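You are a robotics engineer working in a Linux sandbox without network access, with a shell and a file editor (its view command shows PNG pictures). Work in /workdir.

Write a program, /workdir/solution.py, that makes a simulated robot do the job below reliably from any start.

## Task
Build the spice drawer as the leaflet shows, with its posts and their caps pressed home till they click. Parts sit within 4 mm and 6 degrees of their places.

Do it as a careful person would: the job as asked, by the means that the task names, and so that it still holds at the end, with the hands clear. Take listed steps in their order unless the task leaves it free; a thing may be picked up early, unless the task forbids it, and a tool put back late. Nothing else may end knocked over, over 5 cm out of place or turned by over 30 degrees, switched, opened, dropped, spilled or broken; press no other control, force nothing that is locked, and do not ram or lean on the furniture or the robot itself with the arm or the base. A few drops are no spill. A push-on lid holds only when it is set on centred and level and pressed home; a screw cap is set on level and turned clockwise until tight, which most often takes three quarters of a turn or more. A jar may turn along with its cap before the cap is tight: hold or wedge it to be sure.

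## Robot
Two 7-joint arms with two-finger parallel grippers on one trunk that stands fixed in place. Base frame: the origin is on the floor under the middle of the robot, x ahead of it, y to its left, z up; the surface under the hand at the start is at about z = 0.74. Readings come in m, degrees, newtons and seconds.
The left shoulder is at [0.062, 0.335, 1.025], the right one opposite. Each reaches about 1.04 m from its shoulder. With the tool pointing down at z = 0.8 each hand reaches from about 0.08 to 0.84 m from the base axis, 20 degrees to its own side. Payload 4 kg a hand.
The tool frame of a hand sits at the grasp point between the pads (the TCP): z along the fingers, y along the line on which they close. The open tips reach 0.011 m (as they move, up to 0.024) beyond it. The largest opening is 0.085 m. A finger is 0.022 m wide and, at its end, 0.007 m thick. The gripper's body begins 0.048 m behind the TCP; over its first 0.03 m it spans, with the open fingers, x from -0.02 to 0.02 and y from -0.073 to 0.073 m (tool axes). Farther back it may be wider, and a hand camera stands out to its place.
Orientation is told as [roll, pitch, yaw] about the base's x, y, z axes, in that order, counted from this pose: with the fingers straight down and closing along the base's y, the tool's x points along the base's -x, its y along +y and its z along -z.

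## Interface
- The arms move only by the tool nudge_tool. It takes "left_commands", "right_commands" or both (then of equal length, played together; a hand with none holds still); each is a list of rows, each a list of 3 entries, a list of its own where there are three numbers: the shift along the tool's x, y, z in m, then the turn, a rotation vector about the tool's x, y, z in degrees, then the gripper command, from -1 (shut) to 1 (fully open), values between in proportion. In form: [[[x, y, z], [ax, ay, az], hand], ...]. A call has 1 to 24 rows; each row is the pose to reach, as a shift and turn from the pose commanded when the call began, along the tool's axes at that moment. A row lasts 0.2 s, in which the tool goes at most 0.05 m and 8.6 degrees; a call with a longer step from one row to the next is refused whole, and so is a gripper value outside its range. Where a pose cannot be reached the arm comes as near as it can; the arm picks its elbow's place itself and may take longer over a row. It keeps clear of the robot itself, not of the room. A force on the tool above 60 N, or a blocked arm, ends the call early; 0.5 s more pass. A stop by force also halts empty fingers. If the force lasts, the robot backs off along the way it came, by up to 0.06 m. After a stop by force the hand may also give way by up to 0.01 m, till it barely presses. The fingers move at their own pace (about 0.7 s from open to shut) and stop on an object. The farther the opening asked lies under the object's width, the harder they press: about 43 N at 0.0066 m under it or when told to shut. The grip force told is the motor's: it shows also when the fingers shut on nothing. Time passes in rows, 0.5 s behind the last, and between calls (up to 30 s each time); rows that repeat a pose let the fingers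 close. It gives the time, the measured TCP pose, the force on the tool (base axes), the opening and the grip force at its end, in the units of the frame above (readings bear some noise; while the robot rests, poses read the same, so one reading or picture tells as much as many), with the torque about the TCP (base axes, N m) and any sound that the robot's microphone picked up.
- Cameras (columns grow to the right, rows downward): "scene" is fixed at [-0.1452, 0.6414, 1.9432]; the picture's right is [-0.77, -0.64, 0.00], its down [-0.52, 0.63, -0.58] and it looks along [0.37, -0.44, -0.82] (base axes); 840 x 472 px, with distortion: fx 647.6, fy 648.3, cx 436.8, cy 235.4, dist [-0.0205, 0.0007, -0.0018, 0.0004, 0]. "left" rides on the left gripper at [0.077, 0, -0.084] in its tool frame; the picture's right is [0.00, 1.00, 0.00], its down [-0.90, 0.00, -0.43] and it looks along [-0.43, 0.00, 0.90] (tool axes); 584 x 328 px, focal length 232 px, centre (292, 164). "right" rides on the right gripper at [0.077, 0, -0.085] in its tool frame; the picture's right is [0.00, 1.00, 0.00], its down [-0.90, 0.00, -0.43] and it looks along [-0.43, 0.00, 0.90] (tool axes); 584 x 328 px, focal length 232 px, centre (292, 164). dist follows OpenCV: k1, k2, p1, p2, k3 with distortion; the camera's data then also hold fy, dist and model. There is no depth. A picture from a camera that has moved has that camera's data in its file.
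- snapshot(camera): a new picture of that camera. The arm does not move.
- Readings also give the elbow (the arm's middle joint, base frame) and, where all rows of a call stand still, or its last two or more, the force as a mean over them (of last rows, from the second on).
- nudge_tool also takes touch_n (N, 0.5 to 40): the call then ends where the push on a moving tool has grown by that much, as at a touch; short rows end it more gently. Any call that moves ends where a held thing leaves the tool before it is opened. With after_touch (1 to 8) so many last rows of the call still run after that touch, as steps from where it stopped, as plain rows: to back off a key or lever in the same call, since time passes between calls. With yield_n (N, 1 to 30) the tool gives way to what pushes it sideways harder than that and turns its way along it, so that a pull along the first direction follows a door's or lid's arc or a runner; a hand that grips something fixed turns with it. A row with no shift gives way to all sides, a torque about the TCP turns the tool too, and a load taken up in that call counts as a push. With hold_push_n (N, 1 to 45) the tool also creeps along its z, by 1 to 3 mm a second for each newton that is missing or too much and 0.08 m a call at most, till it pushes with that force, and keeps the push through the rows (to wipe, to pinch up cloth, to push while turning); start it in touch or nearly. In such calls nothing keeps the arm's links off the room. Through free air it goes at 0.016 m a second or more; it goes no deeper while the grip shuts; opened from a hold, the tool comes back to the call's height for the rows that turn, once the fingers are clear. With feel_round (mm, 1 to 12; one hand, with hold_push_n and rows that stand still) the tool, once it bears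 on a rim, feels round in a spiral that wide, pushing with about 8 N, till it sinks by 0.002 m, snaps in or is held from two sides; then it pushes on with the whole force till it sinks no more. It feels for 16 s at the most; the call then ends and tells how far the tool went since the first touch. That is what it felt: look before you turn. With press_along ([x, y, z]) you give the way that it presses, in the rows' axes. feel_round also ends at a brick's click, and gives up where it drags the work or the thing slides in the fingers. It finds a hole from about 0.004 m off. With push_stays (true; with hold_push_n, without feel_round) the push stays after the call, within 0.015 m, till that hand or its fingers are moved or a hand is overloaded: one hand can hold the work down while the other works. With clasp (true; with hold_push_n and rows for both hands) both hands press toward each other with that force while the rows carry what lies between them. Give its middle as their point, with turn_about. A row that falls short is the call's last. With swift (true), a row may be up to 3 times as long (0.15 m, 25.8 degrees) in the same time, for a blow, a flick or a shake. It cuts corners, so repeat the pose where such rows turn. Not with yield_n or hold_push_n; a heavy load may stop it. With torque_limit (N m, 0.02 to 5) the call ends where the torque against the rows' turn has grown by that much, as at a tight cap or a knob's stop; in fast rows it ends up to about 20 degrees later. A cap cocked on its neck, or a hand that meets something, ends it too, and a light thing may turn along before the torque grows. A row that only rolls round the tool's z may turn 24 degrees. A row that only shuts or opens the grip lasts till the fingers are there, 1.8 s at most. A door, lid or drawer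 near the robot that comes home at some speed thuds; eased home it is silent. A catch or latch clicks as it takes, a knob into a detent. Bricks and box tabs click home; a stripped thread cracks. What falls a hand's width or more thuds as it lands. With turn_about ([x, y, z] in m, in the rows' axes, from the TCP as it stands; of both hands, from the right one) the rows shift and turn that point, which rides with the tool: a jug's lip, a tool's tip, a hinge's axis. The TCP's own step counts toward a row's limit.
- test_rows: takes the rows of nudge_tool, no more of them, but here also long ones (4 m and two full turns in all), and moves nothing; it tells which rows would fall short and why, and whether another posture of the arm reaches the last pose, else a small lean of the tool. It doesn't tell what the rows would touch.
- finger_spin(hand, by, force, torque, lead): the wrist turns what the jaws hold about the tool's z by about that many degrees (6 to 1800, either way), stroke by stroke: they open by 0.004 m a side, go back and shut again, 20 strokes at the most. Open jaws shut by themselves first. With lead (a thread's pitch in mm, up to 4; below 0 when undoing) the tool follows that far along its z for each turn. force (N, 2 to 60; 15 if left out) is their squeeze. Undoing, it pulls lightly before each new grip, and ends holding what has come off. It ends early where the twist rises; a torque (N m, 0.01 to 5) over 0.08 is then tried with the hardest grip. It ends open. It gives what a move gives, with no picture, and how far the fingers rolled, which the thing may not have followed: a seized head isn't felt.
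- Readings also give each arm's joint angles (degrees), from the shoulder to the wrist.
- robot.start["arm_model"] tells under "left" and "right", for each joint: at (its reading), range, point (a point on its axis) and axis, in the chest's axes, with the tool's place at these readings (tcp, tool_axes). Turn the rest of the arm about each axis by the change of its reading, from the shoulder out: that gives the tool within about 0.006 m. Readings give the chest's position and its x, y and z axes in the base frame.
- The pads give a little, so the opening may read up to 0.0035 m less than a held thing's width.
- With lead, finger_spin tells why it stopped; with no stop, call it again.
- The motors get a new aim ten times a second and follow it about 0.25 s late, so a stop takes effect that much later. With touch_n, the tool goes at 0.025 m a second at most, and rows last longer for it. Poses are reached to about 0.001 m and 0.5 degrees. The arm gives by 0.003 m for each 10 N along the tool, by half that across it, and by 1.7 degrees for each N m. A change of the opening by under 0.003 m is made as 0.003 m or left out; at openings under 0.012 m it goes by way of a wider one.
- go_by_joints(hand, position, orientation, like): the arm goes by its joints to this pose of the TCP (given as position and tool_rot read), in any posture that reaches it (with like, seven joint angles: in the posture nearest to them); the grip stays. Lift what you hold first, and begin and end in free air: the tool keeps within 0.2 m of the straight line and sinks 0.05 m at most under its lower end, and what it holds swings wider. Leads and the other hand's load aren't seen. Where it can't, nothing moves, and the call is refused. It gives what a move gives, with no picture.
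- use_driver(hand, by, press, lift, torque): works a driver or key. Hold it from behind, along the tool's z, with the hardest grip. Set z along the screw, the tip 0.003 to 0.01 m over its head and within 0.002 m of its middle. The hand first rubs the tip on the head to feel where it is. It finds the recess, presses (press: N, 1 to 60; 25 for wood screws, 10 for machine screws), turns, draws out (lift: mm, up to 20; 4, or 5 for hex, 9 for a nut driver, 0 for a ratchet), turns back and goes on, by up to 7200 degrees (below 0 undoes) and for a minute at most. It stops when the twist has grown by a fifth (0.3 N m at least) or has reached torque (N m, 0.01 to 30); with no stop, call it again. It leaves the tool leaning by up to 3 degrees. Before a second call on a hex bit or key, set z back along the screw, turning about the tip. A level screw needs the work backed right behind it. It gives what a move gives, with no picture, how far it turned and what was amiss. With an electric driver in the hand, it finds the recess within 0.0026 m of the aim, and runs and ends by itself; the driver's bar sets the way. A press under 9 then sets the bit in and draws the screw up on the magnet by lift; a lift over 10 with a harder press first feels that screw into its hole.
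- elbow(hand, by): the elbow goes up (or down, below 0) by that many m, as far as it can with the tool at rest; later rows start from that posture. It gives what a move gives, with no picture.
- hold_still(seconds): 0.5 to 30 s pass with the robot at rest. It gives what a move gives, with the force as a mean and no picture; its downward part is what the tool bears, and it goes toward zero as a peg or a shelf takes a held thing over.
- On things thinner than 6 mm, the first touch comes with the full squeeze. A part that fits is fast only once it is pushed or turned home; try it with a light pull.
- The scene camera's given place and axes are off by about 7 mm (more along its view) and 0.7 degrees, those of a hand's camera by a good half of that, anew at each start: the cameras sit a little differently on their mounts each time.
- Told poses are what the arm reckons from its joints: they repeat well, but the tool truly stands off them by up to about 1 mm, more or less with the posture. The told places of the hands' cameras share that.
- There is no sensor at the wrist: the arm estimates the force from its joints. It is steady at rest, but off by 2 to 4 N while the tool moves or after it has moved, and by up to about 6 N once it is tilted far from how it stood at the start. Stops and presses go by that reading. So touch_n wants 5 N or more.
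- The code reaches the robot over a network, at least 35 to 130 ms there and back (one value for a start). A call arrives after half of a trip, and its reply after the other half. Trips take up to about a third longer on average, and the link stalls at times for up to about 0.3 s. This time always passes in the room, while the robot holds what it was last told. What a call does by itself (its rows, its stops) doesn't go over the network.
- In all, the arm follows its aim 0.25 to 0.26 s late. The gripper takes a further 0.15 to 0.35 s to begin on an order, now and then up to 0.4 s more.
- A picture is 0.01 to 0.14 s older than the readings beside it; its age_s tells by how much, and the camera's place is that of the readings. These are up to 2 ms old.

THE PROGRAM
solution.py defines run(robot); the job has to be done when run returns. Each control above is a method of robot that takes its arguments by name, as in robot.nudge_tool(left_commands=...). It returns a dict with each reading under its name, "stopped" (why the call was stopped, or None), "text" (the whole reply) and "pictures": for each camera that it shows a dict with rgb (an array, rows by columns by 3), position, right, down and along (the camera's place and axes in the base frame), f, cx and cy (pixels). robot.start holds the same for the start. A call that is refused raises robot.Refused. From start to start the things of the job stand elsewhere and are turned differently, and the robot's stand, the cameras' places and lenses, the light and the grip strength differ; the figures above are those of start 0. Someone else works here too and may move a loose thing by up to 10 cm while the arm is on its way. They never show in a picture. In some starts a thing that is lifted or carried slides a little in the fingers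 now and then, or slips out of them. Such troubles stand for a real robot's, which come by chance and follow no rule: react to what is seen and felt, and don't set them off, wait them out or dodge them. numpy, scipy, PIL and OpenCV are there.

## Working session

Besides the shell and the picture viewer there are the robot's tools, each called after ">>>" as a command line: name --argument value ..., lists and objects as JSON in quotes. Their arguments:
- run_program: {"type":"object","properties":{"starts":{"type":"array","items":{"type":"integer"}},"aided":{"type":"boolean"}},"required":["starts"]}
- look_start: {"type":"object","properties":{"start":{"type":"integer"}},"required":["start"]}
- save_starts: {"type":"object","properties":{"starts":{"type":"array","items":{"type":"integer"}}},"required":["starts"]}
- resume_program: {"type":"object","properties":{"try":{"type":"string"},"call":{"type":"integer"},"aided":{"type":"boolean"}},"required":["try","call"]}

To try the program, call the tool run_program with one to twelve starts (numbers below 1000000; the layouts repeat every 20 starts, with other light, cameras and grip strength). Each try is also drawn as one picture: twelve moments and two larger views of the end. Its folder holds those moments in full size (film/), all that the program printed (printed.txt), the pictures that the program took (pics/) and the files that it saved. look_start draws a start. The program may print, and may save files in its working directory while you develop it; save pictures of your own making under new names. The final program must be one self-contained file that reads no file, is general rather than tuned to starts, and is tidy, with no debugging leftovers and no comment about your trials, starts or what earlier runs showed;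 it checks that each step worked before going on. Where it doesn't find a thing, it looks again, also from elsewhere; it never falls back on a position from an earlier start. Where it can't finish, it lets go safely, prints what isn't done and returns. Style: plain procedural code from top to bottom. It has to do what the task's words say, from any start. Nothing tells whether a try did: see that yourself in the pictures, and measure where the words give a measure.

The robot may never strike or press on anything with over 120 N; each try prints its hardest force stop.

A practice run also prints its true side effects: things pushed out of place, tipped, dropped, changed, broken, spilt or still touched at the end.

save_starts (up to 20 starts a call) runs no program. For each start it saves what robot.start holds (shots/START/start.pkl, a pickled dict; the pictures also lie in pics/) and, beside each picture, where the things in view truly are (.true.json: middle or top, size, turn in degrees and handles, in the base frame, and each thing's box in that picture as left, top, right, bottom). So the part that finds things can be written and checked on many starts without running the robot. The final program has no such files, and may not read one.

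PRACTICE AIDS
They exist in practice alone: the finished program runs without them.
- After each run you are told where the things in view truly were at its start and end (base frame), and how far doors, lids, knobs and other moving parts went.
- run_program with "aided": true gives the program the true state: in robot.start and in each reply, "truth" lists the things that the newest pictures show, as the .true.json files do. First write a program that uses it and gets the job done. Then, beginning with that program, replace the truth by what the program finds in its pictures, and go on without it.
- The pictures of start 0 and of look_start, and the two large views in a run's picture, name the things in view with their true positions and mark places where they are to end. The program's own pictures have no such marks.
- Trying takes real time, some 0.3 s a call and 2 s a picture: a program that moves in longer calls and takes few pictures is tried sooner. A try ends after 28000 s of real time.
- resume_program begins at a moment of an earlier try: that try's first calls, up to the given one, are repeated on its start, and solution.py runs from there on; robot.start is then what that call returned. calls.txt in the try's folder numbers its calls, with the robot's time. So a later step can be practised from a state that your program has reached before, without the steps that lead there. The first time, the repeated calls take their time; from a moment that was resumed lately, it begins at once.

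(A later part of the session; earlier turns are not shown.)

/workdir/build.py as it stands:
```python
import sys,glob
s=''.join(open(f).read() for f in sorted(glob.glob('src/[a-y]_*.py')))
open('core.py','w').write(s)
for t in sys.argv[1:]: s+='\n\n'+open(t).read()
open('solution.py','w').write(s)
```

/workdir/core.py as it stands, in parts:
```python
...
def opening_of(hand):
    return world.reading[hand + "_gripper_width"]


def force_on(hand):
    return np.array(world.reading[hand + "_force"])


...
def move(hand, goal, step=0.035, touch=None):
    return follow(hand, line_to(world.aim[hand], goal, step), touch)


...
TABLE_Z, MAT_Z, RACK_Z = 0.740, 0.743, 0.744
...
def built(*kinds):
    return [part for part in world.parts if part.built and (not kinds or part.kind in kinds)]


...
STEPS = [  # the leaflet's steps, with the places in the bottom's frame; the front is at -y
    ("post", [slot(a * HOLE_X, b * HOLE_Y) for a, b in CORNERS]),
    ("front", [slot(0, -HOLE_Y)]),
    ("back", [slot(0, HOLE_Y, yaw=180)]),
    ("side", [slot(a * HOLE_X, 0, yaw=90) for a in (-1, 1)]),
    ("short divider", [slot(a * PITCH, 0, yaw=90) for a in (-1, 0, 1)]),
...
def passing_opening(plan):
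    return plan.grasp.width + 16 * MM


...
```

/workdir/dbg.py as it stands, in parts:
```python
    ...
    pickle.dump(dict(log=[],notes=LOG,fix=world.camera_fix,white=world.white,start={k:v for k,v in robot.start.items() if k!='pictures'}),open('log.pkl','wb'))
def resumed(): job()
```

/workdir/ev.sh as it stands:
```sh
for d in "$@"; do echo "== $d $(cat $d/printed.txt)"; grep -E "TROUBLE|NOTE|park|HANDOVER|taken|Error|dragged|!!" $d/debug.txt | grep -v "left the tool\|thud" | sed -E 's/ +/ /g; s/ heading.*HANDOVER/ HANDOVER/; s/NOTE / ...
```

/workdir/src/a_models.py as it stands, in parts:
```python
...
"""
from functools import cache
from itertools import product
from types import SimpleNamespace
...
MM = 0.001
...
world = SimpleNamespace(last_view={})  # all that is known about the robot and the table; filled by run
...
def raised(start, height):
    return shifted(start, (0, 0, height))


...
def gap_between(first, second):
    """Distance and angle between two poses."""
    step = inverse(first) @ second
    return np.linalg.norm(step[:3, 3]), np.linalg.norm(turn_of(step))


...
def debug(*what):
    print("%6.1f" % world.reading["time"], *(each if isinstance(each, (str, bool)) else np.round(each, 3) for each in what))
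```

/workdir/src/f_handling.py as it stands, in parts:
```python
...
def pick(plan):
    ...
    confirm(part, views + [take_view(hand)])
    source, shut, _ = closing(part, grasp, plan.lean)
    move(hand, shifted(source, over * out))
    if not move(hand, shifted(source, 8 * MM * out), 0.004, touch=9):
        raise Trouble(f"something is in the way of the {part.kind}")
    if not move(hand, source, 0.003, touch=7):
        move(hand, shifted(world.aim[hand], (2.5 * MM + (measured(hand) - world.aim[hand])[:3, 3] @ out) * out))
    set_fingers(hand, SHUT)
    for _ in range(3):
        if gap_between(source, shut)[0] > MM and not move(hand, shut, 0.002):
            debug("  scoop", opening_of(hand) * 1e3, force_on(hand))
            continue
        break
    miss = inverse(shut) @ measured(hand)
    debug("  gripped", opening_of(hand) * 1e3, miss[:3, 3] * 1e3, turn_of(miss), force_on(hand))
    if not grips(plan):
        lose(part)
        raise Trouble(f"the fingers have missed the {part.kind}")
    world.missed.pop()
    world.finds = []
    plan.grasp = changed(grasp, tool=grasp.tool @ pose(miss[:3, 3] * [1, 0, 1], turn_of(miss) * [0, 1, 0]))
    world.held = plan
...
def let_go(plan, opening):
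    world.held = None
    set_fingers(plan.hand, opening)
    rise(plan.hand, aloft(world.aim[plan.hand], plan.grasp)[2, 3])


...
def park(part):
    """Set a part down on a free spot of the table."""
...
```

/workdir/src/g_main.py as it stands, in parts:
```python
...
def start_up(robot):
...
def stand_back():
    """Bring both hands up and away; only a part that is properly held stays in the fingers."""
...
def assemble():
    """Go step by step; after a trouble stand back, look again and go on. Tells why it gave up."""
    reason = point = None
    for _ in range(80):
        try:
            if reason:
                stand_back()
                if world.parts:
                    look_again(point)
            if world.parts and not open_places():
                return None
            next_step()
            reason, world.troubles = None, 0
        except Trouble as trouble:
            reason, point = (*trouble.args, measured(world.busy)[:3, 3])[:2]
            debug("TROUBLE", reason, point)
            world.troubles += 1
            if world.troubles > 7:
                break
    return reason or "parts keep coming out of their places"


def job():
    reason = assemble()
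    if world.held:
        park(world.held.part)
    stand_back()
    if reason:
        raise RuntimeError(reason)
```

View /workdir/runs/025_start207/film.png

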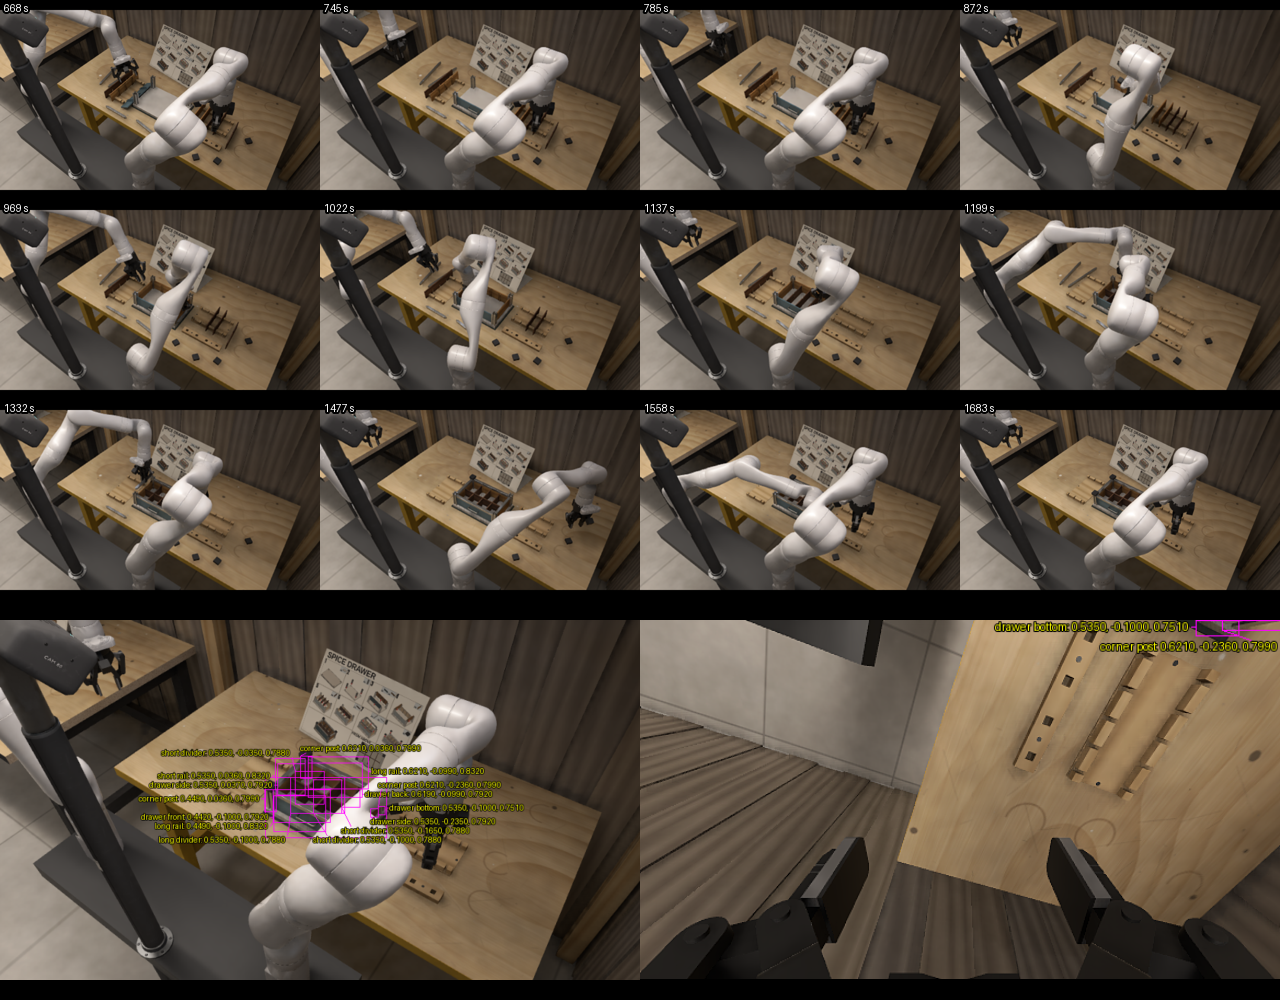

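```bash
cd /workdir && cp -r src src_v3 && python3 - <<'EOF'
import re
def sub(f,a,b):
    s=open(f).read(); assert s.count(a)==1,(f,a,s.count(a)); open(f,'w').write(s.replace(a,b))
sub('src/f_handling.py','''    for _ in range(3):
        if gap_between(source, shut)[0] > MM and not move(hand, shut, 0.002):
            debug("  scoop", opening_of(hand) * 1e3, force_on(hand))
            continue
        break
''','''    if gap_between(source, shut)[0] > MM:
        move(hand, shut, 0.002)
''')
sub('src/g_main.py','''        except Trouble as trouble:
            reason, point =''','''        except (Trouble, ValueError, world.robot.Refused) as trouble:
            reason, point =''')
sub('src/g_main.py','''            debug("TROUBLE", reason, point)
''','''            debug("TROUBLE", repr(trouble)[:8], reason, point)
''')
s=open('src/g_main.py').read()
s=s[:s.index('def job():')]+'''def wind_up():
    """Set down what is still held, on a free spot or else straight below, and bring the hands clear."""
    if world.held:
        with suppress(Trouble, world.robot.Refused):
            park(world.held.part)
    if plan := world.held:
        with suppress(Trouble, world.robot.Refused):
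            move(plan.hand, raised(world.aim[plan.hand], TABLE_Z - world.aim[plan.hand][2, 3]), 0.004, touch=5)
            let_go(plan, passing_opening(plan))
    with suppress(Trouble, world.robot.Refused):
        stand_back()


def run(robot):
    start_up(robot)
    reason = assemble()
    wind_up()
    if reason:
        missing = [f"{len(places) - len(built(kind))} x {kind}" for kind, places in STEPS if len(built(kind)) < len(places)]
        print(f"Not done, because {reason}. Still to be set in: {', '.join(missing) or 'nothing'}.")
    else:
        print("The spice drawer is built.")
'''
open('src/g_main.py','w').write(s)
sub('src/a_models.py','from functools import cache\n','from contextlib import suppress\nfrom functools import cache\n')
sub('dbg.py','def resumed(): job()','''def job():
    reason = assemble()
    wind_up()
    if reason: raise RuntimeError(reason)
def resumed(): job()''')
EOF
python3 build.py dbg.py && python3 lint.py; cat lint.py
```

```text
undefined set()
unused {'run'}
import ast,builtins,sys
src=open('solution.py').read(); t=ast.parse(src)
names={n.id for n in ast.walk(t) if isinstance(n,ast.Name) and isinstance(n.ctx,ast.Load)}
defs={n.id for n in ast.walk(t) if isinstance(n,ast.Name) and isinstance(n.ctx,ast.Store)}|{n.name for n in ast.walk(t) if isinstance(n,(ast.FunctionDef,ast.ClassDef))}|{a.arg for n in ast.walk(t) if isinstance(n,ast.arguments) for a in n.args+[x for x in (n.vararg,n.kwarg) if x]}|{(a.asname or a.name) for n in ast.walk(t) if isinstance(n,(ast.Import,ast.ImportFrom)) for a in n.names}|{n.name for n in ast.walk(t) if isinstance(n,ast.ExceptHandler)}
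top={n.name for n in t.body if isinstance(n,ast.FunctionDef)}|{x.id for n in t.body if isinstance(n,ast.Assign) for x in ast.walk(n) if isinstance(x,ast.Name) and isinstance(x.ctx,ast.Store)}
print('undefined',names-defs-set(dir(builtins))); print('unused',top-names)
fn={n.name for n in t.body if isinstance(n,ast.FunctionDef)}
for f in t.body:
    if isinstance(f,ast.FunctionDef):
        loc={n.id for n in ast.walk(f) if isinstance(n,ast.Name) and isinstance(n.ctx,ast.Store)}|{a.arg for a in f.args.args}
        if loc&fn: print('shadow',f.name,loc&fn)
```

>>> run_program --starts '[100,101,102,103,104,105,106,107,108,109,110,111]' --aided true

```text
start 100: the program ran to its end; ended at 1602 s after 1038 calls; force stops 0; side effects: none; picture: runs/026_start100/film.png
truly, at the start (base frame, m): drawer bottom middle [0.485, 0.0, 0.751], turned -90.0 degrees; drawer front middle [0.465, 0.218, 0.777], turned 0.0 degrees; drawer back middle [0.465, 0.278, 0.777], turned -180.0 degrees; drawer side middle [0.545, -0.215, 0.777], turned 0.0 degrees; long rail middle [0.43, 0.392, 0.747], turned 0.0 degrees; short rail middle [0.323, 0.017, 0.747], turned -99.0 degrees; drawer side middle [0.545, -0.26, 0.777], turned 0.0 degrees; long rail middle [0.444, 0.482, 0.747], turned 179.0 degrees; short rail middle [0.315, -0.273, 0.747], turned 82.0 degrees; short divider middle [0.545, -0.305, 0.773], turned 0.0 degrees; short divider middle [0.545, -0.35, 0.773], turned 0.0 degrees; short divider middle [0.545, -0.395, 0.773], turned 0.0 degrees; long divider middle [0.465, 0.33, 0.773], turned 0.0 degrees; corner post middle [0.405, -0.22, 0.796], turned -90.0 degrees; corner post middle [0.405, -0.28, 0.796], turned -90.0 degrees; corner post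 middle [0.405, -0.34, 0.796], turned -90.0 degrees
truly, at the end (base frame, m): drawer bottom middle [0.485, 0.0, 0.751], turned -90.0 degrees; drawer front middle [0.392, 0.0, 0.792], turned -90.0 degrees; drawer back middle [0.569, 0.001, 0.792], turned 90.0 degrees; drawer side middle [0.484, 0.136, 0.792], turned 0.0 degrees; long rail middle [0.399, 0.001, 0.832], turned -90.0 degrees; short rail middle [0.486, 0.136, 0.832], turned 180.0 degrees; drawer side middle [0.486, -0.135, 0.792], turned 0.0 degrees; long rail middle [0.571, 0.0, 0.832], turned 90.0 degrees; short rail middle [0.486, -0.135, 0.832], turned 0.0 degrees; short divider middle [0.486, 0.001, 0.788], turned 0.0 degrees; short divider middle [0.486, -0.065, 0.788], turned 0.0 degrees; short divider middle [0.485, 0.066, 0.788], turned 0.0 degrees; long divider middle [0.486, 0.0, 0.788], turned -90.0 degrees; corner post middle [0.571, 0.136, 0.799], turned -90.0 degrees; corner post middle [0.571, -0.136, 0.799], turned -90.0 degrees; corner post middle [0.399, 0.136, 0.799], turned -90.0 degrees
DONE 21

start 101: the program ran to its end; ended at 1488 s after 975 calls; force stops 0; side effects: none; picture: runs/026_start101/film.png
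truly, at the start (base frame, m): drawer bottom middle [0.553, 0.04, 0.751], turned -115.0 degrees; drawer front middle [0.474, 0.556, 0.773], turned -172.0 degrees; drawer back middle [0.515, 0.328, 0.777], turned -180.0 degrees; drawer side middle [0.595, -0.165, 0.777], turned 0.0 degrees; long rail middle [0.649, 0.433, 0.747], turned -174.0 degrees; short rail middle [0.341, 0.153, 0.747], turned -95.0 degrees; drawer side middle [0.595, -0.21, 0.777], turned 0.0 degrees; long rail middle [0.541, 0.483, 0.747], turned -3.0 degrees; short rail middle [0.372, -0.081, 0.747], turned -89.0 degrees; short divider middle [0.595, -0.255, 0.773], turned 0.0 degrees; short divider middle [0.595, -0.3, 0.773], turned 0.0 degrees; short divider middle [0.595, -0.345, 0.773], turned 0.0 degrees; long divider middle [0.515, 0.38, 0.773], turned 0.0 degrees; corner post middle [0.455, -0.17, 0.796], turned -90.0 degrees; corner post middle [0.455, -0.23, 0.796], turned -90.0 degrees; corner post middle [0.455, -0.29, 0.796], turned -90.0 degrees
truly, at the end (base frame, m): drawer bottom middle [0.553, 0.04, 0.751], turned -115.0 degrees; drawer front middle [0.469, 0.08, 0.792], turned -115.0 degrees; drawer back middle [0.629, 0.005, 0.792], turned 65.0 degrees; drawer side middle [0.496, -0.083, 0.792], turned -25.0 degrees; long rail middle [0.475, 0.076, 0.832], turned -115.0 degrees; short rail middle [0.496, -0.083, 0.832], turned -25.0 degrees; drawer side middle [0.611, 0.163, 0.792], turned -25.0 degrees; long rail middle [0.631, 0.004, 0.832], turned 65.0 degrees; short rail middle [0.61, 0.163, 0.832], turned -25.0 degrees; short divider middle [0.581, 0.099, 0.788], turned -25.0 degrees; short divider middle [0.526, -0.018, 0.788], turned -25.0 degrees; short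 divider middle [0.553, 0.04, 0.788], turned -25.0 degrees; long divider middle [0.553, 0.04, 0.788], turned 65.0 degrees; corner post middle [0.533, 0.2, 0.799], turned -115.0 degrees; corner post middle [0.689, 0.127, 0.799], turned -115.0 degrees; corner post middle [0.574, -0.12, 0.799], turned -115.0 degrees
DONE 21

start 102: the program ran to its end; ended at 1760 s after 1116 calls; force stops 0; side effects: none; picture: runs/026_start102/film.png
truly, at the start (base frame, m): drawer bottom middle [0.585, -0.047, 0.751], turned -86.0 degrees; drawer front middle [0.565, 0.167, 0.777], turned 0.0 degrees; drawer back middle [0.565, 0.228, 0.777], turned -180.0 degrees; drawer side middle [0.645, -0.265, 0.777], turned 0.0 degrees; long rail middle [0.633, 0.327, 0.747], turned -6.0 degrees; short rail middle [0.408, 0.08, 0.747], turned -92.0 degrees; drawer side middle [0.645, -0.31, 0.777], turned 0.0 degrees; long rail middle [0.62, 0.498, 0.747], turned -23.0 degrees; short rail middle [0.393, -0.188, 0.747], turned -102.0 degrees; short divider middle [0.645, -0.355, 0.773], turned 0.0 degrees; short divider middle [0.645, -0.4, 0.773], turned 0.0 degrees; short divider middle [0.645, -0.445, 0.773], turned 0.0 degrees; long divider middle [0.565, 0.28, 0.773], turned 0.0 degrees; corner post middle [0.505, -0.27, 0.796], turned -90.0 degrees; corner post middle [0.505, -0.33, 0.796], turned -90.0 degrees; corner post middle [0.505, -0.39, 0.796], turned -90.0 degrees
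truly, at the end (base frame, m): drawer bottom middle [0.585, -0.046, 0.751], turned -86.0 degrees; drawer front middle [0.492, -0.052, 0.792], turned -86.0 degrees; drawer back middle [0.669, -0.04, 0.792], turned 94.0 degrees; drawer side middle [0.594, -0.182, 0.792], turned 4.0 degrees; long rail middle [0.5, -0.052, 0.832], turned -86.0 degrees; short rail middle [0.577, 0.089, 0.832], turned -177.0 degrees; drawer side middle [0.577, 0.09, 0.792], turned 4.0 degrees; long rail middle [0.671, -0.041, 0.832], turned -86.0 degrees; short rail middle [0.594, -0.182, 0.832], turned -177.0 degrees; short divider middle [0.585, -0.046, 0.788], turned 4.0 degrees; short divider middle [0.581, 0.019, 0.788], turned 4.0 degrees; short divider middle [0.59, -0.111, 0.788], turned 4.0 degrees; long divider middle [0.585, -0.046, 0.788], turned -86.0 degrees; corner post middle [0.68, -0.177, 0.799], turned -86.0 degrees; corner post middle [0.662, 0.095, 0.799], turned -176.0 degrees; corner post middle [0.491, 0.084, 0.799], turned -86.0 degrees
DONE 21

start 103: the program ran to its end; ended at 1514 s after 980 calls; force stops 0; side effects: none; picture: runs/026_start103/film.png
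truly, at the start (base frame, m): drawer bottom middle [0.527, 0.099, 0.751], turned -90.0 degrees; drawer front middle [0.515, 0.317, 0.777], turned 0.0 degrees; drawer back middle [0.515, 0.378, 0.777], turned -180.0 degrees; drawer side middle [0.595, -0.115, 0.777], turned 0.0 degrees; long rail middle [0.456, 0.648, 0.747], turned 46.0 degrees; short rail middle [0.329, 0.194, 0.747], turned -94.0 degrees; drawer side middle [0.595, -0.16, 0.777], turned 0.0 degrees; long rail middle [0.56, 0.491, 0.747], turned -177.0 degrees; short rail middle [0.342, 0.015, 0.747], turned -112.0 degrees; short divider middle [0.595, -0.205, 0.773], turned 0.0 degrees; short divider middle [0.595, -0.25, 0.773], turned 0.0 degrees; short divider middle [0.571, -0.332, 0.769], turned -10.0 degrees; long divider middle [0.515, 0.43, 0.773], turned 0.0 degrees; corner post middle [0.455, -0.12, 0.796], turned -90.0 degrees; corner post middle [0.455, -0.18, 0.796], turned -90.0 degrees; corner post middle [0.455, -0.24, 0.796], turned -90.0 degrees
truly, at the end (base frame, m): drawer bottom middle [0.527, 0.099, 0.751], turned -90.0 degrees; drawer front middle [0.433, 0.099, 0.792], turned -90.0 degrees; drawer back middle [0.61, 0.099, 0.792], turned 90.0 degrees; drawer side middle [0.527, -0.037, 0.792], turned 0.0 degrees; long rail middle [0.613, 0.098, 0.832], turned 90.0 degrees; short rail middle [0.526, -0.037, 0.832], turned -180.0 degrees; drawer side middle [0.526, 0.235, 0.792], turned 0.0 degrees; long rail middle [0.441, 0.1, 0.832], turned 90.0 degrees; short rail middle [0.527, 0.235, 0.832], turned -180.0 degrees; short divider middle [0.527, 0.099, 0.788], turned 0.0 degrees; short divider middle [0.527, 0.034, 0.788], turned 0.0 degrees; short divider middle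 [0.527, 0.164, 0.788], turned 0.0 degrees; long divider middle [0.527, 0.1, 0.788], turned 90.0 degrees; corner post middle [0.613, 0.235, 0.799], turned -90.0 degrees; corner post middle [0.441, -0.037, 0.799], turned -90.0 degrees; corner post middle [0.613, -0.037, 0.799], turned -90.0 degrees
DONE 21

start 104: the program ran to its end; ended at 1633 s after 1039 calls; force stops 0; side effects: none; picture: runs/026_start104/film.png
truly, at the start (base frame, m): drawer bottom middle [0.535, -0.05, 0.751], turned -90.0 degrees; drawer front middle [0.515, 0.168, 0.777], turned 0.0 degrees; drawer back middle [0.515, 0.228, 0.777], turned -180.0 degrees; drawer side middle [0.588, -0.233, 0.773], turned 1.0 degrees; long rail middle [0.478, 0.353, 0.747], turned 16.0 degrees; short rail middle [0.359, 0.041, 0.747], turned -88.0 degrees; drawer side middle [0.587, -0.31, 0.777], turned 0.0 degrees; long rail middle [0.469, 0.462, 0.747], turned -168.0 degrees; short rail middle [0.409, -0.001, 0.747], turned 90.0 degrees; short divider middle [0.595, -0.355, 0.773], turned 0.0 degrees; short divider middle [0.595, -0.4, 0.773], turned 0.0 degrees; short divider middle [0.595, -0.445, 0.773], turned 0.0 degrees; long divider middle [0.515, 0.28, 0.773], turned 0.0 degrees; corner post middle [0.455, -0.27, 0.796], turned -90.0 degrees; corner post middle [0.455, -0.33, 0.796], turned -90.0 degrees; corner post middle [0.455, -0.39, 0.796], turned -90.0 degrees
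truly, at the end (base frame, m): drawer bottom middle [0.535, -0.05, 0.751], turned -90.0 degrees; drawer front middle [0.442, -0.05, 0.792], turned -90.0 degrees; drawer back middle [0.619, -0.05, 0.792], turned 90.0 degrees; drawer side middle [0.535, 0.087, 0.792], turned 0.0 degrees; long rail middle [0.621, -0.05, 0.832], turned 90.0 degrees; short rail middle [0.535, 0.087, 0.832], turned 0.0 degrees; drawer side middle [0.535, -0.185, 0.792], turned 0.0 degrees; long rail middle [0.449, -0.05, 0.832], turned 90.0 degrees; short rail middle [0.535, -0.185, 0.832], turned -180.0 degrees; short divider middle [0.535, -0.049, 0.788], turned 0.0 degrees; short divider middle [0.535, -0.115, 0.788], turned 0.0 degrees; short divider middle [0.535, 0.015, 0.788], turned 0.0 degrees; long divider middle [0.536, -0.049, 0.788], turned -90.0 degrees; corner post middle [0.449, 0.086, 0.799], turned -90.0 degrees; corner post middle [0.449, -0.186, 0.799], turned -90.0 degrees; corner post middle [0.621, 0.086, 0.799], turned -90.0 degrees
DONE 21

start 105: the program ran to its end; ended at 1598 s after 763 calls; force stops 0; side effects: none; picture: runs/026_start105/film.png
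truly, at the start (base frame, m): drawer bottom middle [0.659, 0.016, 0.751], turned 2.0 degrees; drawer front middle [0.615, 0.168, 0.777], turned 0.0 degrees; drawer back middle [0.615, 0.228, 0.777], turned -180.0 degrees; drawer side middle [0.695, -0.265, 0.777], turned 0.0 degrees; long rail middle [0.615, 0.335, 0.747], turned 0.0 degrees; short rail middle [0.451, 0.202, 0.747], turned -94.0 degrees; drawer side middle [0.695, -0.31, 0.777], turned 0.0 degrees; long rail middle [0.655, 0.472, 0.747], turned 1.0 degrees; short rail middle [0.439, -0.182, 0.747], turned -83.0 degrees; short divider middle [0.695, -0.355, 0.773], turned 0.0 degrees; short divider middle [0.695, -0.4, 0.773], turned 0.0 degrees; short divider middle [0.695, -0.445, 0.773], turned 0.0 degrees; long divider middle [0.615, 0.28, 0.773], turned 0.0 degrees; corner post middle [0.555, -0.27, 0.796], turned -90.0 degrees; corner post middle [0.555, -0.33, 0.796], turned -90.0 degrees; corner post middle [0.555, -0.39, 0.796], turned -90.0 degrees
truly, at the end (base frame, m): drawer bottom middle [0.622, 0.025, 0.751], turned 4.0 degrees; drawer front middle [0.616, 0.118, 0.792], turned -176.0 degrees; drawer back middle [0.629, -0.059, 0.792], turned 4.0 degrees; drawer side middle [0.907, -0.258, 0.743], turned 96.0 degrees; long rail middle [0.615, 0.335, 0.747], turned 0.0 degrees; short rail middle [0.451, 0.202, 0.747], turned -94.0 degrees; drawer side middle [0.695, -0.31, 0.777], turned 0.0 degrees; long rail middle [0.655, 0.472, 0.747], turned 1.0 degrees; short rail middle [0.439, -0.182, 0.747], turned -83.0 degrees; short divider middle [0.695, -0.355, 0.773], turned 0.0 degrees; short divider middle [0.695, -0.4, 0.773], turned 0.0 degrees; short divider middle [0.695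, -0.445, 0.773], turned 0.0 degrees; long divider middle [0.615, 0.28, 0.773], turned 0.0 degrees; corner post middle [0.752, 0.12, 0.799], turned 4.0 degrees; corner post middle [0.48, 0.101, 0.799], turned -86.0 degrees; corner post middle [0.493, -0.071, 0.799], turned -86.0 degrees
FAILED RuntimeError('the side cannot be gripped where it lies') 7

start 106: the program ran to its end; ended at 1765 s after 1099 calls; force stops 0; side effects: none; picture: runs/026_start106/film.png
truly, at the start (base frame, m): drawer bottom middle [0.679, 0.062, 0.751], turned 77.0 degrees; drawer front middle [0.615, 0.268, 0.777], turned 0.0 degrees; drawer back middle [0.615, 0.328, 0.777], turned -180.0 degrees; drawer side middle [0.69, -0.14, 0.773], turned 3.0 degrees; long rail middle [0.631, 0.435, 0.747], turned 1.0 degrees; short rail middle [0.449, 0.14, 0.747], turned 83.0 degrees; drawer side middle [0.695, -0.21, 0.777], turned 0.0 degrees; long rail middle [0.537, 0.594, 0.747], turned -54.0 degrees; short rail middle [0.474, -0.053, 0.747], turned -89.0 degrees; short divider middle [0.695, -0.255, 0.773], turned 0.0 degrees; short divider middle [0.695, -0.3, 0.773], turned 0.0 degrees; short divider middle [0.787, -0.368, 0.769], turned 21.0 degrees; long divider middle [0.615, 0.38, 0.773], turned 0.0 degrees; corner post middle [0.555, -0.17, 0.796], turned -90.0 degrees; corner post middle [0.555, -0.23, 0.796], turned -90.0 degrees; corner post middle [0.555, -0.29, 0.796], turned -90.0 degrees
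truly, at the end (base frame, m): drawer bottom middle [0.639, 0.06, 0.751], turned 78.0 degrees; drawer front middle [0.547, 0.078, 0.792], turned -102.0 degrees; drawer back middle [0.721, 0.043, 0.792], turned 78.0 degrees; drawer side middle [0.611, -0.073, 0.792], turned -12.0 degrees; long rail middle [0.555, 0.078, 0.832], turned 78.0 degrees; short rail middle [0.666, 0.192, 0.832], turned 168.0 degrees; drawer side middle [0.667, 0.193, 0.792], turned -12.0 degrees; long rail middle [0.723, 0.042, 0.832], turned -102.0 degrees; short rail middle [0.611, -0.074, 0.832], turned 168.0 degrees; short divider middle [0.626, -0.004, 0.788], turned -11.0 degrees; short divider middle [0.639, 0.06, 0.788], turned -11.0 degrees; short divider middle [0.652, 0.124, 0.788], turned -11.0 degrees; long divider middle [0.639, 0.059, 0.788], turned 79.0 degrees; corner post middle [0.751, 0.175, 0.799], turned -12.0 degrees; corner post middle [0.527, -0.056, 0.799], turned -102.0 degrees; corner post middle [0.695, -0.091, 0.799], turned -102.0 degrees
DONE 21

start 107: the program ran to its end; ended at 1822 s after 1101 calls; force stops 0; side effects: none; picture: runs/026_start107/film.png
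truly, at the start (base frame, m): drawer bottom middle [0.535, -0.1, 0.751], turned -90.0 degrees; drawer front middle [0.515, 0.118, 0.777], turned 0.0 degrees; drawer back middle [0.515, 0.178, 0.777], turned -180.0 degrees; drawer side middle [0.595, -0.315, 0.777], turned 0.0 degrees; long rail middle [0.594, 0.273, 0.747], turned -6.0 degrees; short rail middle [0.342, -0.119, 0.747], turned -99.0 degrees; drawer side middle [0.595, -0.36, 0.777], turned 0.0 degrees; long rail middle [0.58, 0.373, 0.747], turned 10.0 degrees; short rail middle [0.396, -0.169, 0.747], turned -85.0 degrees; short divider middle [0.595, -0.405, 0.773], turned 0.0 degrees; short divider middle [0.595, -0.45, 0.773], turned 0.0 degrees; short divider middle [0.555, -0.541, 0.769], turned 3.0 degrees; long divider middle [0.515, 0.23, 0.773], turned 0.0 degrees; corner post middle [0.455, -0.32, 0.796], turned -90.0 degrees; corner post middle [0.455, -0.38, 0.796], turned -90.0 degrees; corner post middle [0.455, -0.44, 0.796], turned -90.0 degrees
truly, at the end (base frame, m): drawer bottom middle [0.535, -0.1, 0.751], turned -90.0 degrees; drawer front middle [0.442, -0.099, 0.792], turned -90.0 degrees; drawer back middle [0.619, -0.099, 0.792], turned 90.0 degrees; drawer side middle [0.535, 0.037, 0.792], turned 0.0 degrees; long rail middle [0.449, -0.099, 0.832], turned -90.0 degrees; short rail middle [0.535, 0.037, 0.832], turned 180.0 degrees; drawer side middle [0.535, -0.235, 0.792], turned 0.0 degrees; long rail middle [0.621, -0.1, 0.832], turned -90.0 degrees; short rail middle [0.535, -0.235, 0.832], turned -180.0 degrees; short divider middle [0.535, -0.099, 0.788], turned 0.0 degrees; short divider middle [0.535, -0.033, 0.788], turned 0.0 degrees; short divider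 middle [0.535, -0.164, 0.788], turned 0.0 degrees; long divider middle [0.535, -0.099, 0.788], turned -90.0 degrees; corner post middle [0.621, 0.036, 0.799], turned -90.0 degrees; corner post middle [0.449, 0.036, 0.799], turned -90.0 degrees; corner post middle [0.449, -0.236, 0.799], turned -90.0 degrees
DONE 21

start 108: the program ran to its end; ended at 1699 s after 1261 calls; force stops 0; side effects: none; picture: runs/026_start108/film.png
truly, at the start (base frame, m): drawer bottom middle [0.537, -0.002, 0.751], turned -90.0 degrees; drawer front middle [0.628, 0.502, 0.773], turned 167.0 degrees; drawer back middle [0.515, 0.278, 0.777], turned -180.0 degrees; drawer side middle [0.595, -0.215, 0.777], turned 0.0 degrees; long rail middle [0.53, 0.38, 0.747], turned -3.0 degrees; short rail middle [0.355, 0.222, 0.747], turned -87.0 degrees; drawer side middle [0.595, -0.26, 0.777], turned 0.0 degrees; long rail middle [0.56, 0.426, 0.747], turned 1.0 degrees; short rail middle [0.349, 0.035, 0.747], turned -114.0 degrees; short divider middle [0.595, -0.305, 0.773], turned 0.0 degrees; short divider middle [0.595, -0.35, 0.773], turned 0.0 degrees; short divider middle [0.595, -0.395, 0.773], turned 0.0 degrees; long divider middle [0.515, 0.33, 0.773], turned 0.0 degrees; corner post middle [0.455, -0.22, 0.796], turned -90.0 degrees; corner post middle [0.455, -0.28, 0.796], turned -90.0 degrees; corner post middle [0.455, -0.34, 0.796], turned -90.0 degrees
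truly, at the end (base frame, m): drawer bottom middle [0.54, -0.004, 0.751], turned -89.0 degrees; drawer front middle [0.446, -0.005, 0.792], turned -89.0 degrees; drawer back middle [0.624, -0.002, 0.792], turned 91.0 degrees; drawer side middle [0.537, 0.133, 0.792], turned 1.0 degrees; long rail middle [0.454, -0.005, 0.832], turned -89.0 degrees; short rail middle [0.543, -0.14, 0.832], turned 1.0 degrees; drawer side middle [0.542, -0.139, 0.792], turned 1.0 degrees; long rail middle [0.626, -0.001, 0.832], turned -89.0 degrees; short rail middle [0.536, 0.132, 0.832], turned -179.0 degrees; short divider middle [0.54, -0.003, 0.788], turned 1.0 degrees; short divider middle [0.541, -0.068, 0.788], turned 1.0 degrees; short divider middle [0.539, 0.062, 0.788], turned 1.0 degrees; long divider middle [0.54, -0.003, 0.788], turned -89.0 degrees; corner post middle [0.623, 0.134, 0.799], turned -89.0 degrees; corner post middle [0.451, 0.13, 0.799], turned -89.0 degrees; corner post middle [0.629, -0.138, 0.799], turned -89.0 degrees
DONE 21

start 109: the program ran to its end; ended at 1992 s after 1202 calls; force stops 0; side effects: none; picture: runs/026_start109/film.png
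truly, at the start (base frame, m): drawer bottom middle [0.635, 0.0, 0.751], turned -90.0 degrees; drawer front middle [0.615, 0.218, 0.777], turned 0.0 degrees; drawer back middle [0.615, 0.278, 0.777], turned -180.0 degrees; drawer side middle [0.699, -0.186, 0.773], turned -2.0 degrees; long rail middle [0.628, 0.426, 0.747], turned -8.0 degrees; short rail middle [0.502, 0.091, 0.747], turned -90.0 degrees; drawer side middle [0.695, -0.26, 0.777], turned 0.0 degrees; long rail middle [0.575, 0.553, 0.747], turned -13.0 degrees; short rail middle [0.475, -0.118, 0.747], turned -65.0 degrees; short divider middle [0.695, -0.305, 0.773], turned 0.0 degrees; short divider middle [0.695, -0.35, 0.773], turned 0.0 degrees; short divider middle [0.695, -0.395, 0.773], turned 0.0 degrees; long divider middle [0.615, 0.33, 0.773], turned 0.0 degrees; corner post middle [0.555, -0.22, 0.796], turned -90.0 degrees; corner post middle [0.555, -0.28, 0.796], turned -90.0 degrees; corner post middle [0.555, -0.34, 0.796], turned -90.0 degrees
truly, at the end (base frame, m): drawer bottom middle [0.635, 0.0, 0.751], turned -90.0 degrees; drawer front middle [0.542, 0.0, 0.792], turned -90.0 degrees; drawer back middle [0.719, 0.0, 0.792], turned 90.0 degrees; drawer side middle [0.635, 0.136, 0.792], turned 0.0 degrees; long rail middle [0.549, 0.0, 0.832], turned -90.0 degrees; short rail middle [0.636, -0.136, 0.832], turned -180.0 degrees; drawer side middle [0.635, -0.135, 0.792], turned 0.0 degrees; long rail middle [0.72, 0.0, 0.832], turned -90.0 degrees; short rail middle [0.636, 0.136, 0.832], turned 0.0 degrees; short divider middle [0.635, 0.0, 0.788], turned 0.0 degrees; short divider middle [0.635, 0.065, 0.788], turned 0.0 degrees; short divider middle [0.635, -0.065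, 0.788], turned 0.0 degrees; long divider middle [0.635, 0.0, 0.788], turned -90.0 degrees; corner post middle [0.721, 0.136, 0.799], turned -90.0 degrees; corner post middle [0.721, -0.136, 0.799], turned -90.0 degrees; corner post middle [0.549, 0.136, 0.799], turned -90.0 degrees
DONE 21

start 110: the program ran to its end; ended at 1515 s after 997 calls; force stops 0; side effects: none; picture: runs/026_start110/film.png
truly, at the start (base frame, m): drawer bottom middle [0.535, 0.0, 0.751], turned -90.0 degrees; drawer front middle [0.515, 0.217, 0.777], turned 0.0 degrees; drawer back middle [0.515, 0.278, 0.777], turned -180.0 degrees; drawer side middle [0.595, -0.215, 0.777], turned 0.0 degrees; long rail middle [0.501, 0.375, 0.747], turned -2.0 degrees; short rail middle [0.335, 0.134, 0.747], turned 87.0 degrees; drawer side middle [0.595, -0.26, 0.777], turned 0.0 degrees; long rail middle [0.509, 0.529, 0.747], turned -136.0 degrees; short rail middle [0.352, -0.107, 0.747], turned 92.0 degrees; short divider middle [0.6, -0.305, 0.773], turned -1.0 degrees; short divider middle [0.595, -0.35, 0.773], turned 0.0 degrees; short divider middle [0.595, -0.395, 0.773], turned 0.0 degrees; long divider middle [0.515, 0.33, 0.773], turned 0.0 degrees; corner post middle [0.455, -0.22, 0.796], turned -90.0 degrees; corner post middle [0.455, -0.28, 0.796], turned -90.0 degrees; corner post middle [0.455, -0.34, 0.796], turned -90.0 degrees
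truly, at the end (base frame, m): drawer bottom middle [0.535, 0.0, 0.751], turned -90.0 degrees; drawer front middle [0.442, 0.001, 0.792], turned -90.0 degrees; drawer back middle [0.619, 0.001, 0.792], turned 90.0 degrees; drawer side middle [0.535, -0.135, 0.792], turned 0.0 degrees; long rail middle [0.449, 0.0, 0.832], turned -90.0 degrees; short rail middle [0.535, 0.136, 0.832], turned 0.0 degrees; drawer side middle [0.535, 0.136, 0.792], turned 0.0 degrees; long rail middle [0.621, 0.0, 0.832], turned -90.0 degrees; short rail middle [0.535, -0.136, 0.832], turned -180.0 degrees; short divider middle [0.535, 0.066, 0.788], turned 0.0 degrees; short divider middle [0.535, -0.064, 0.788], turned 0.0 degrees; short divider middle [0.535, 0.001, 0.788], turned 0.0 degrees; long divider middle [0.535, 0.001, 0.788], turned -90.0 degrees; corner post middle [0.621, 0.136, 0.799], turned -90.0 degrees; corner post middle [0.449, -0.136, 0.799], turned -90.0 degrees; corner post middle [0.449, 0.136, 0.799], turned -90.0 degrees
DONE 21

start 111: the program ran to its end; ended at 2085 s after 1242 calls; force stops 0; side effects: none; picture: runs/026_start111/film.png
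truly, at the start (base frame, m): drawer bottom middle [0.688, -0.031, 0.751], turned -82.0 degrees; drawer front middle [0.615, 0.168, 0.777], turned 0.0 degrees; drawer back middle [0.615, 0.228, 0.777], turned -180.0 degrees; drawer side middle [0.695, -0.265, 0.777], turned 0.0 degrees; long rail middle [0.654, 0.362, 0.747], turned -4.0 degrees; short rail middle [0.473, 0.043, 0.747], turned -122.0 degrees; drawer side middle [0.695, -0.235, 0.773], turned 0.0 degrees; long rail middle [0.656, 0.461, 0.747], turned 167.0 degrees; short rail middle [0.481, -0.159, 0.747], turned -82.0 degrees; short divider middle [0.695, -0.355, 0.773], turned 0.0 degrees; short divider middle [0.695, -0.4, 0.773], turned 0.0 degrees; short divider middle [0.695, -0.445, 0.773], turned 0.0 degrees; long divider middle [0.615, 0.28, 0.773], turned 0.0 degrees; corner post middle [0.555, -0.27, 0.796], turned -90.0 degrees; corner post middle [0.555, -0.33, 0.796], turned -90.0 degrees; corner post middle [0.555, -0.39, 0.796], turned -90.0 degrees
truly, at the end (base frame, m): drawer bottom middle [0.678, -0.047, 0.751], turned -86.0 degrees; drawer front middle [0.585, -0.053, 0.792], turned -86.0 degrees; drawer back middle [0.762, -0.041, 0.792], turned 94.0 degrees; drawer side middle [0.688, -0.182, 0.792], turned 4.0 degrees; long rail middle [0.765, -0.041, 0.832], turned -86.0 degrees; short rail middle [0.688, -0.182, 0.832], turned -176.0 degrees; drawer side middle [0.668, 0.089, 0.792], turned 4.0 degrees; long rail middle [0.593, -0.053, 0.832], turned 94.0 degrees; short rail middle [0.67, 0.089, 0.832], turned 4.0 degrees; short divider middle [0.673, 0.018, 0.788], turned 4.0 degrees; short divider middle [0.678, -0.047, 0.788], turned 4.0 degrees; short divider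 middle [0.683, -0.112, 0.788], turned 4.0 degrees; long divider middle [0.678, -0.047, 0.788], turned -86.0 degrees; corner post middle [0.774, -0.176, 0.799], turned -176.0 degrees; corner post middle [0.755, 0.095, 0.799], turned 94.0 degrees; corner post middle [0.602, -0.188, 0.799], turned -86.0 degrees
DONE 21
```

```bash
cd /workdir && sh ev.sh runs/026_start*
```

```text
== runs/026_start100 DONE 21
 806.3 TROUBLE Trouble( the short divider has slipped out [ 0.55 -0.35 0.86]
 841.5 found short divider [ 0.54 -0.35 0.77] [ 0. -0. 1.] 0.157
1094.5 gone 0.766 0.0
1094.5 TROUBLE Trouble( the long rail is not where it was [0.44 0.48 0.75]
1123.3 found long rail [0.38 0.54 0.75] [ 0. -0.03 1. ] 179.516
== runs/026_start101 DONE 21
== runs/026_start102 DONE 21
 599.4 TROUBLE Trouble( the back has slipped out [0.56 0.23 0.86]
 632.7 found back [0.57 0.23 0.78] [-0. -0. 1.] 179.92
 864.0 TROUBLE Trouble( the short divider has slipped out [ 0.64 -0.45 0.85]
 901.9 found short divider [ 0.65 -0.45 0.77] [ 0. -0. 1.] -0.18
 988.9 TROUBLE Trouble( the short divider has slipped out [ 0.62 -0.23 0.9 ]
1029.4 found short divider [ 0.67 -0.22 0.76] [ 0. -1. -0.04] -2.709
1029.4 BUILD short divider right 6.193 [ 0.67 -0.25] to [ 0.58 -0.05] HANDOVER
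1101.5 taken 5.1 [-0.3 0.3 2.5] [ 2.2 1. -3.3]
== runs/026_start103 DONE 21
== runs/026_start104 DONE 21
 155.1 park short rail left 5.594 [ 0.41 -0. ] [0.66 0.39] -45.0
1240.4 TROUBLE Trouble( the short rail has slipped out [0.4 0.05 0.88]
1271.5 found short rail [0.39 0.05 0.75] [0. 0.01 1. ] 109.201
== runs/026_start105 FAILED RuntimeError('the side cannot be gripped where it lies') 7
 633.3 gone 0.261 0.261
 633.3 TROUBLE Trouble( the back is not where it was [0.62 0.23 0.78]
 672.8 found back [0.61 0.23 0.78] [-0. 0. 1.] 179.945
 705.5 TROUBLE Trouble( the back has slipped out [0.61 0.23 0.86]
 746.8 found back [0.62 0.23 0.78] [ 0. -0. 1.] 179.894
 900.3 TROUBLE Trouble( the side has slipped out [ 0.76 -0. 0.92]
 936.6 found side [ 0.81 -0.21 0.74] [-0. -1. 0.] 104.816
 987.4 found side [ 0.81 -0.21 0.74] [ 0.01 -1. -0.01] 104.927
1074.9 drag side right 0.497 [ 0.81 -0.21 0.74] [0.01 0.03 0. ] [0.01 0.04 0. ] 0.0 15.0
1118.8 dragged [10.38 26.64 0. ] [-1.2 -1. 5.8]
1120.8 TROUBLE Trouble( the side cannot be gripped where it lies [ 0.82 -0.18 0.74]
1161.8 found side [ 0.82 -0.19 0.74] [ 0. -1. -0.03] 96.711
1161.8 drag side right 1.013 [ 0.82 -0.19 0.74] [ 0.03 -0.04 0. ] [-0. -0. 0.] 0.0 15.0
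1208.3 dragged [ 35.13 -44.57 0.07] [-3.9 -0.7 6.3]
1210.4 TROUBLE Trouble( the side cannot be gripped where it lies [ 0.85 -0.23 0.74]
1246.5 found side [ 0.85 -0.23 0.74] [ 0.01 -1. -0.03] 98.292
1246.5 drag side right 1.122 [ 0.85 -0.23 0.74] [ 0.01 -0.04 0. ] [-0.01 -0.04 0. ] 0.0 15.0
1285.0 dragged [ 8.93 -36.87 0.49] [-1.3 -1.1 7. ]
1287.0 TROUBLE Trouble( the side cannot be gripped where it lies [ 0.85 -0.27 0.74]
1321.6 found side [ 0.86 -0.27 0.74] [ 0.01 -1. -0.03] 99.443
1321.6 drag side right 1.21 [ 0.86 -0.27 0.74] [ 0.01 -0.03 0. ] [ 0.01 -0.04 0. ] 30.0 30.0
1362.4 dragged [ 9.82 -26.84 0.38] [-2.6 1.5 6.9]
1364.4 TROUBLE Trouble( the side cannot be gripped where it lies [ 0.86 -0.3 0.74]
1398.4 found side [ 0.86 -0.29 0.74] [ 0.01 -1. -0.03] 101.197
1398.4 drag side right 2.01 [ 0.86 -0.29 0.74] [0.02 0.02 0. ] [-0. -0. 0.] 30.0 30.0
1436.6 dragged [22.96 17.48 0.31] [-4.9 -2.1 5.7]
1438.6 TROUBLE Trouble( the side cannot be gripped where it lies [ 0.88 -0.28 0.74]
1474.0 found side [ 0.88 -0.28 0.74] [ 0.01 -1. -0.04] 93.626
1474.0 drag side right 1.213 [ 0.88 -0.28 0.74] [-0. 0.04 0. ] [-0. 0.04 0. ] 0.0 30.0
1511.4 dragged [ 2.34 35.6 -1.12] [-2.5 -4.3 8.6]
1513.4 TROUBLE Trouble( the side cannot be gripped where it lies [ 0.88 -0.24 0.74]
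1550.0 found side [ 0.88 -0.26 0.74] [ 0.01 -1. -0.01] 86.81
1550.0 drag side right 1.904 [ 0.88 -0.26 0.74] [0.03 0.01 0. ] [ 0.02 -0. 0. ] 0.0 30.0
1585.2 dragged [33.56 5.54 0.35] [-1.5 -3.4 4.6]
1587.2 TROUBLE Trouble( the side cannot be gripped where it lies [ 0.91 -0.25 0.74]
 if reason: raise RuntimeError(reason)
RuntimeError: the side cannot be gripped where it lies
== runs/026_start106 DONE 21
 77.9 TROUBLE Trouble( the pictures of the drawer's bottom do not agree [ 0.33 -0.5 1.08]
 151.0 TROUBLE Trouble( the pictures of the drawer's bottom do not agree [ 0.33 -0.5 1.08]
== runs/026_start107 DONE 21
 162.5 park short rail right 1.203 [ 0.4 -0.17] [0.33 0.1 ] 90.0
 212.7 TROUBLE Trouble( the short rail has slipped out [ 0.4 -0.17 0.88]
 241.1 found short rail [ 0.39 -0.17 0.75] [ 0. -0.03 1. ] 91.656
 241.1 park short rail left 1.113 [ 0.39 -0.17] [0.33 0.1 ] 90.0
 571.0 TROUBLE Trouble( the post has slipped out [ 0.46 -0.38 0.88]
 602.5 found post [ 0.46 -0.38 0.8 ] [-0. -0. 1.] 92.825
== runs/026_start108 DONE 21
 756.7 TROUBLE Trouble( the back does not go in [ 0.63 -0.03 0.92]
== runs/026_start109 DONE 21
 154.9 park short rail right 1.612 [0.5 0.09] [0.43 0.16] -90.0
 628.8 TROUBLE Trouble( the back has slipped out [0.61 0.28 0.86]
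 667.9 found back [0.61 0.28 0.78] [ 0. -0. 1.] -179.973
 804.8 TROUBLE Trouble( the side has slipped out [ 0.69 -0.26 0.85]
 850.8 found side [ 0.69 -0.26 0.78] [-0. 0. 1.] 0.256
1048.2 TROUBLE Trouble( the short divider has slipped out [ 0.69 -0.3 0.88]
1093.5 found short divider [ 0.69 -0.31 0.77] [ 0. -0.01 1. ] 0.149
1246.6 TROUBLE Trouble( the long divider has slipped out [0.61 0.33 0.86]
1285.0 found long divider [0.62 0.33 0.77] [-0. -0. 1.] -0.025
1377.8 TROUBLE Trouble( the long rail has slipped out [0.57 0.55 0.82]
1408.5 found long rail [0.57 0.55 0.75] [-0. -0.01 1. ] 166.756
== runs/026_start110 DONE 21
== runs/026_start111 DONE 21
 279.8 TROUBLE Trouble( the post has slipped out [ 0.56 -0.33 0.87]
 316.5 found post [ 0.51 -0.27 0.75] [-1. 0.08 -0.01] 161.533
 358.1 found post [ 0.51 -0.27 0.75] [-1. 0.04 0. ] 151.392
 358.1 BUILD post right 5.917 [ 0.49 -0.3 ] to [0.75 0.12] HANDOVER
 446.5 taken 24.5 [ 0.1 -0.8 -1.6] [-1.8 -1.1 0.1]
1226.3 TROUBLE Trouble( the long rail has slipped out [0.66 0.35 0.88]
1268.1 found long rail [0.66 0.36 0.75] [0. 0. 1.] 173.749
1313.6 TROUBLE Trouble( the drawer is not where it was [ 0.69 -0.03 0.76]
1353.4 BUILD long rail left 7.71 [0.48 0.51] to [ 0.77 -0.08] HANDOVER
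1398.6 taken 14.0 [-1.2 1. 1.1] [ 0.3 -0.9 -1.8]
1677.3 TROUBLE Trouble( the short rail has slipped out [ 0.48 -0.16 0.85]
1714.5 found short rail [ 0.48 -0.16 0.75] [ 0. -0.01 1. ] 93.96
```

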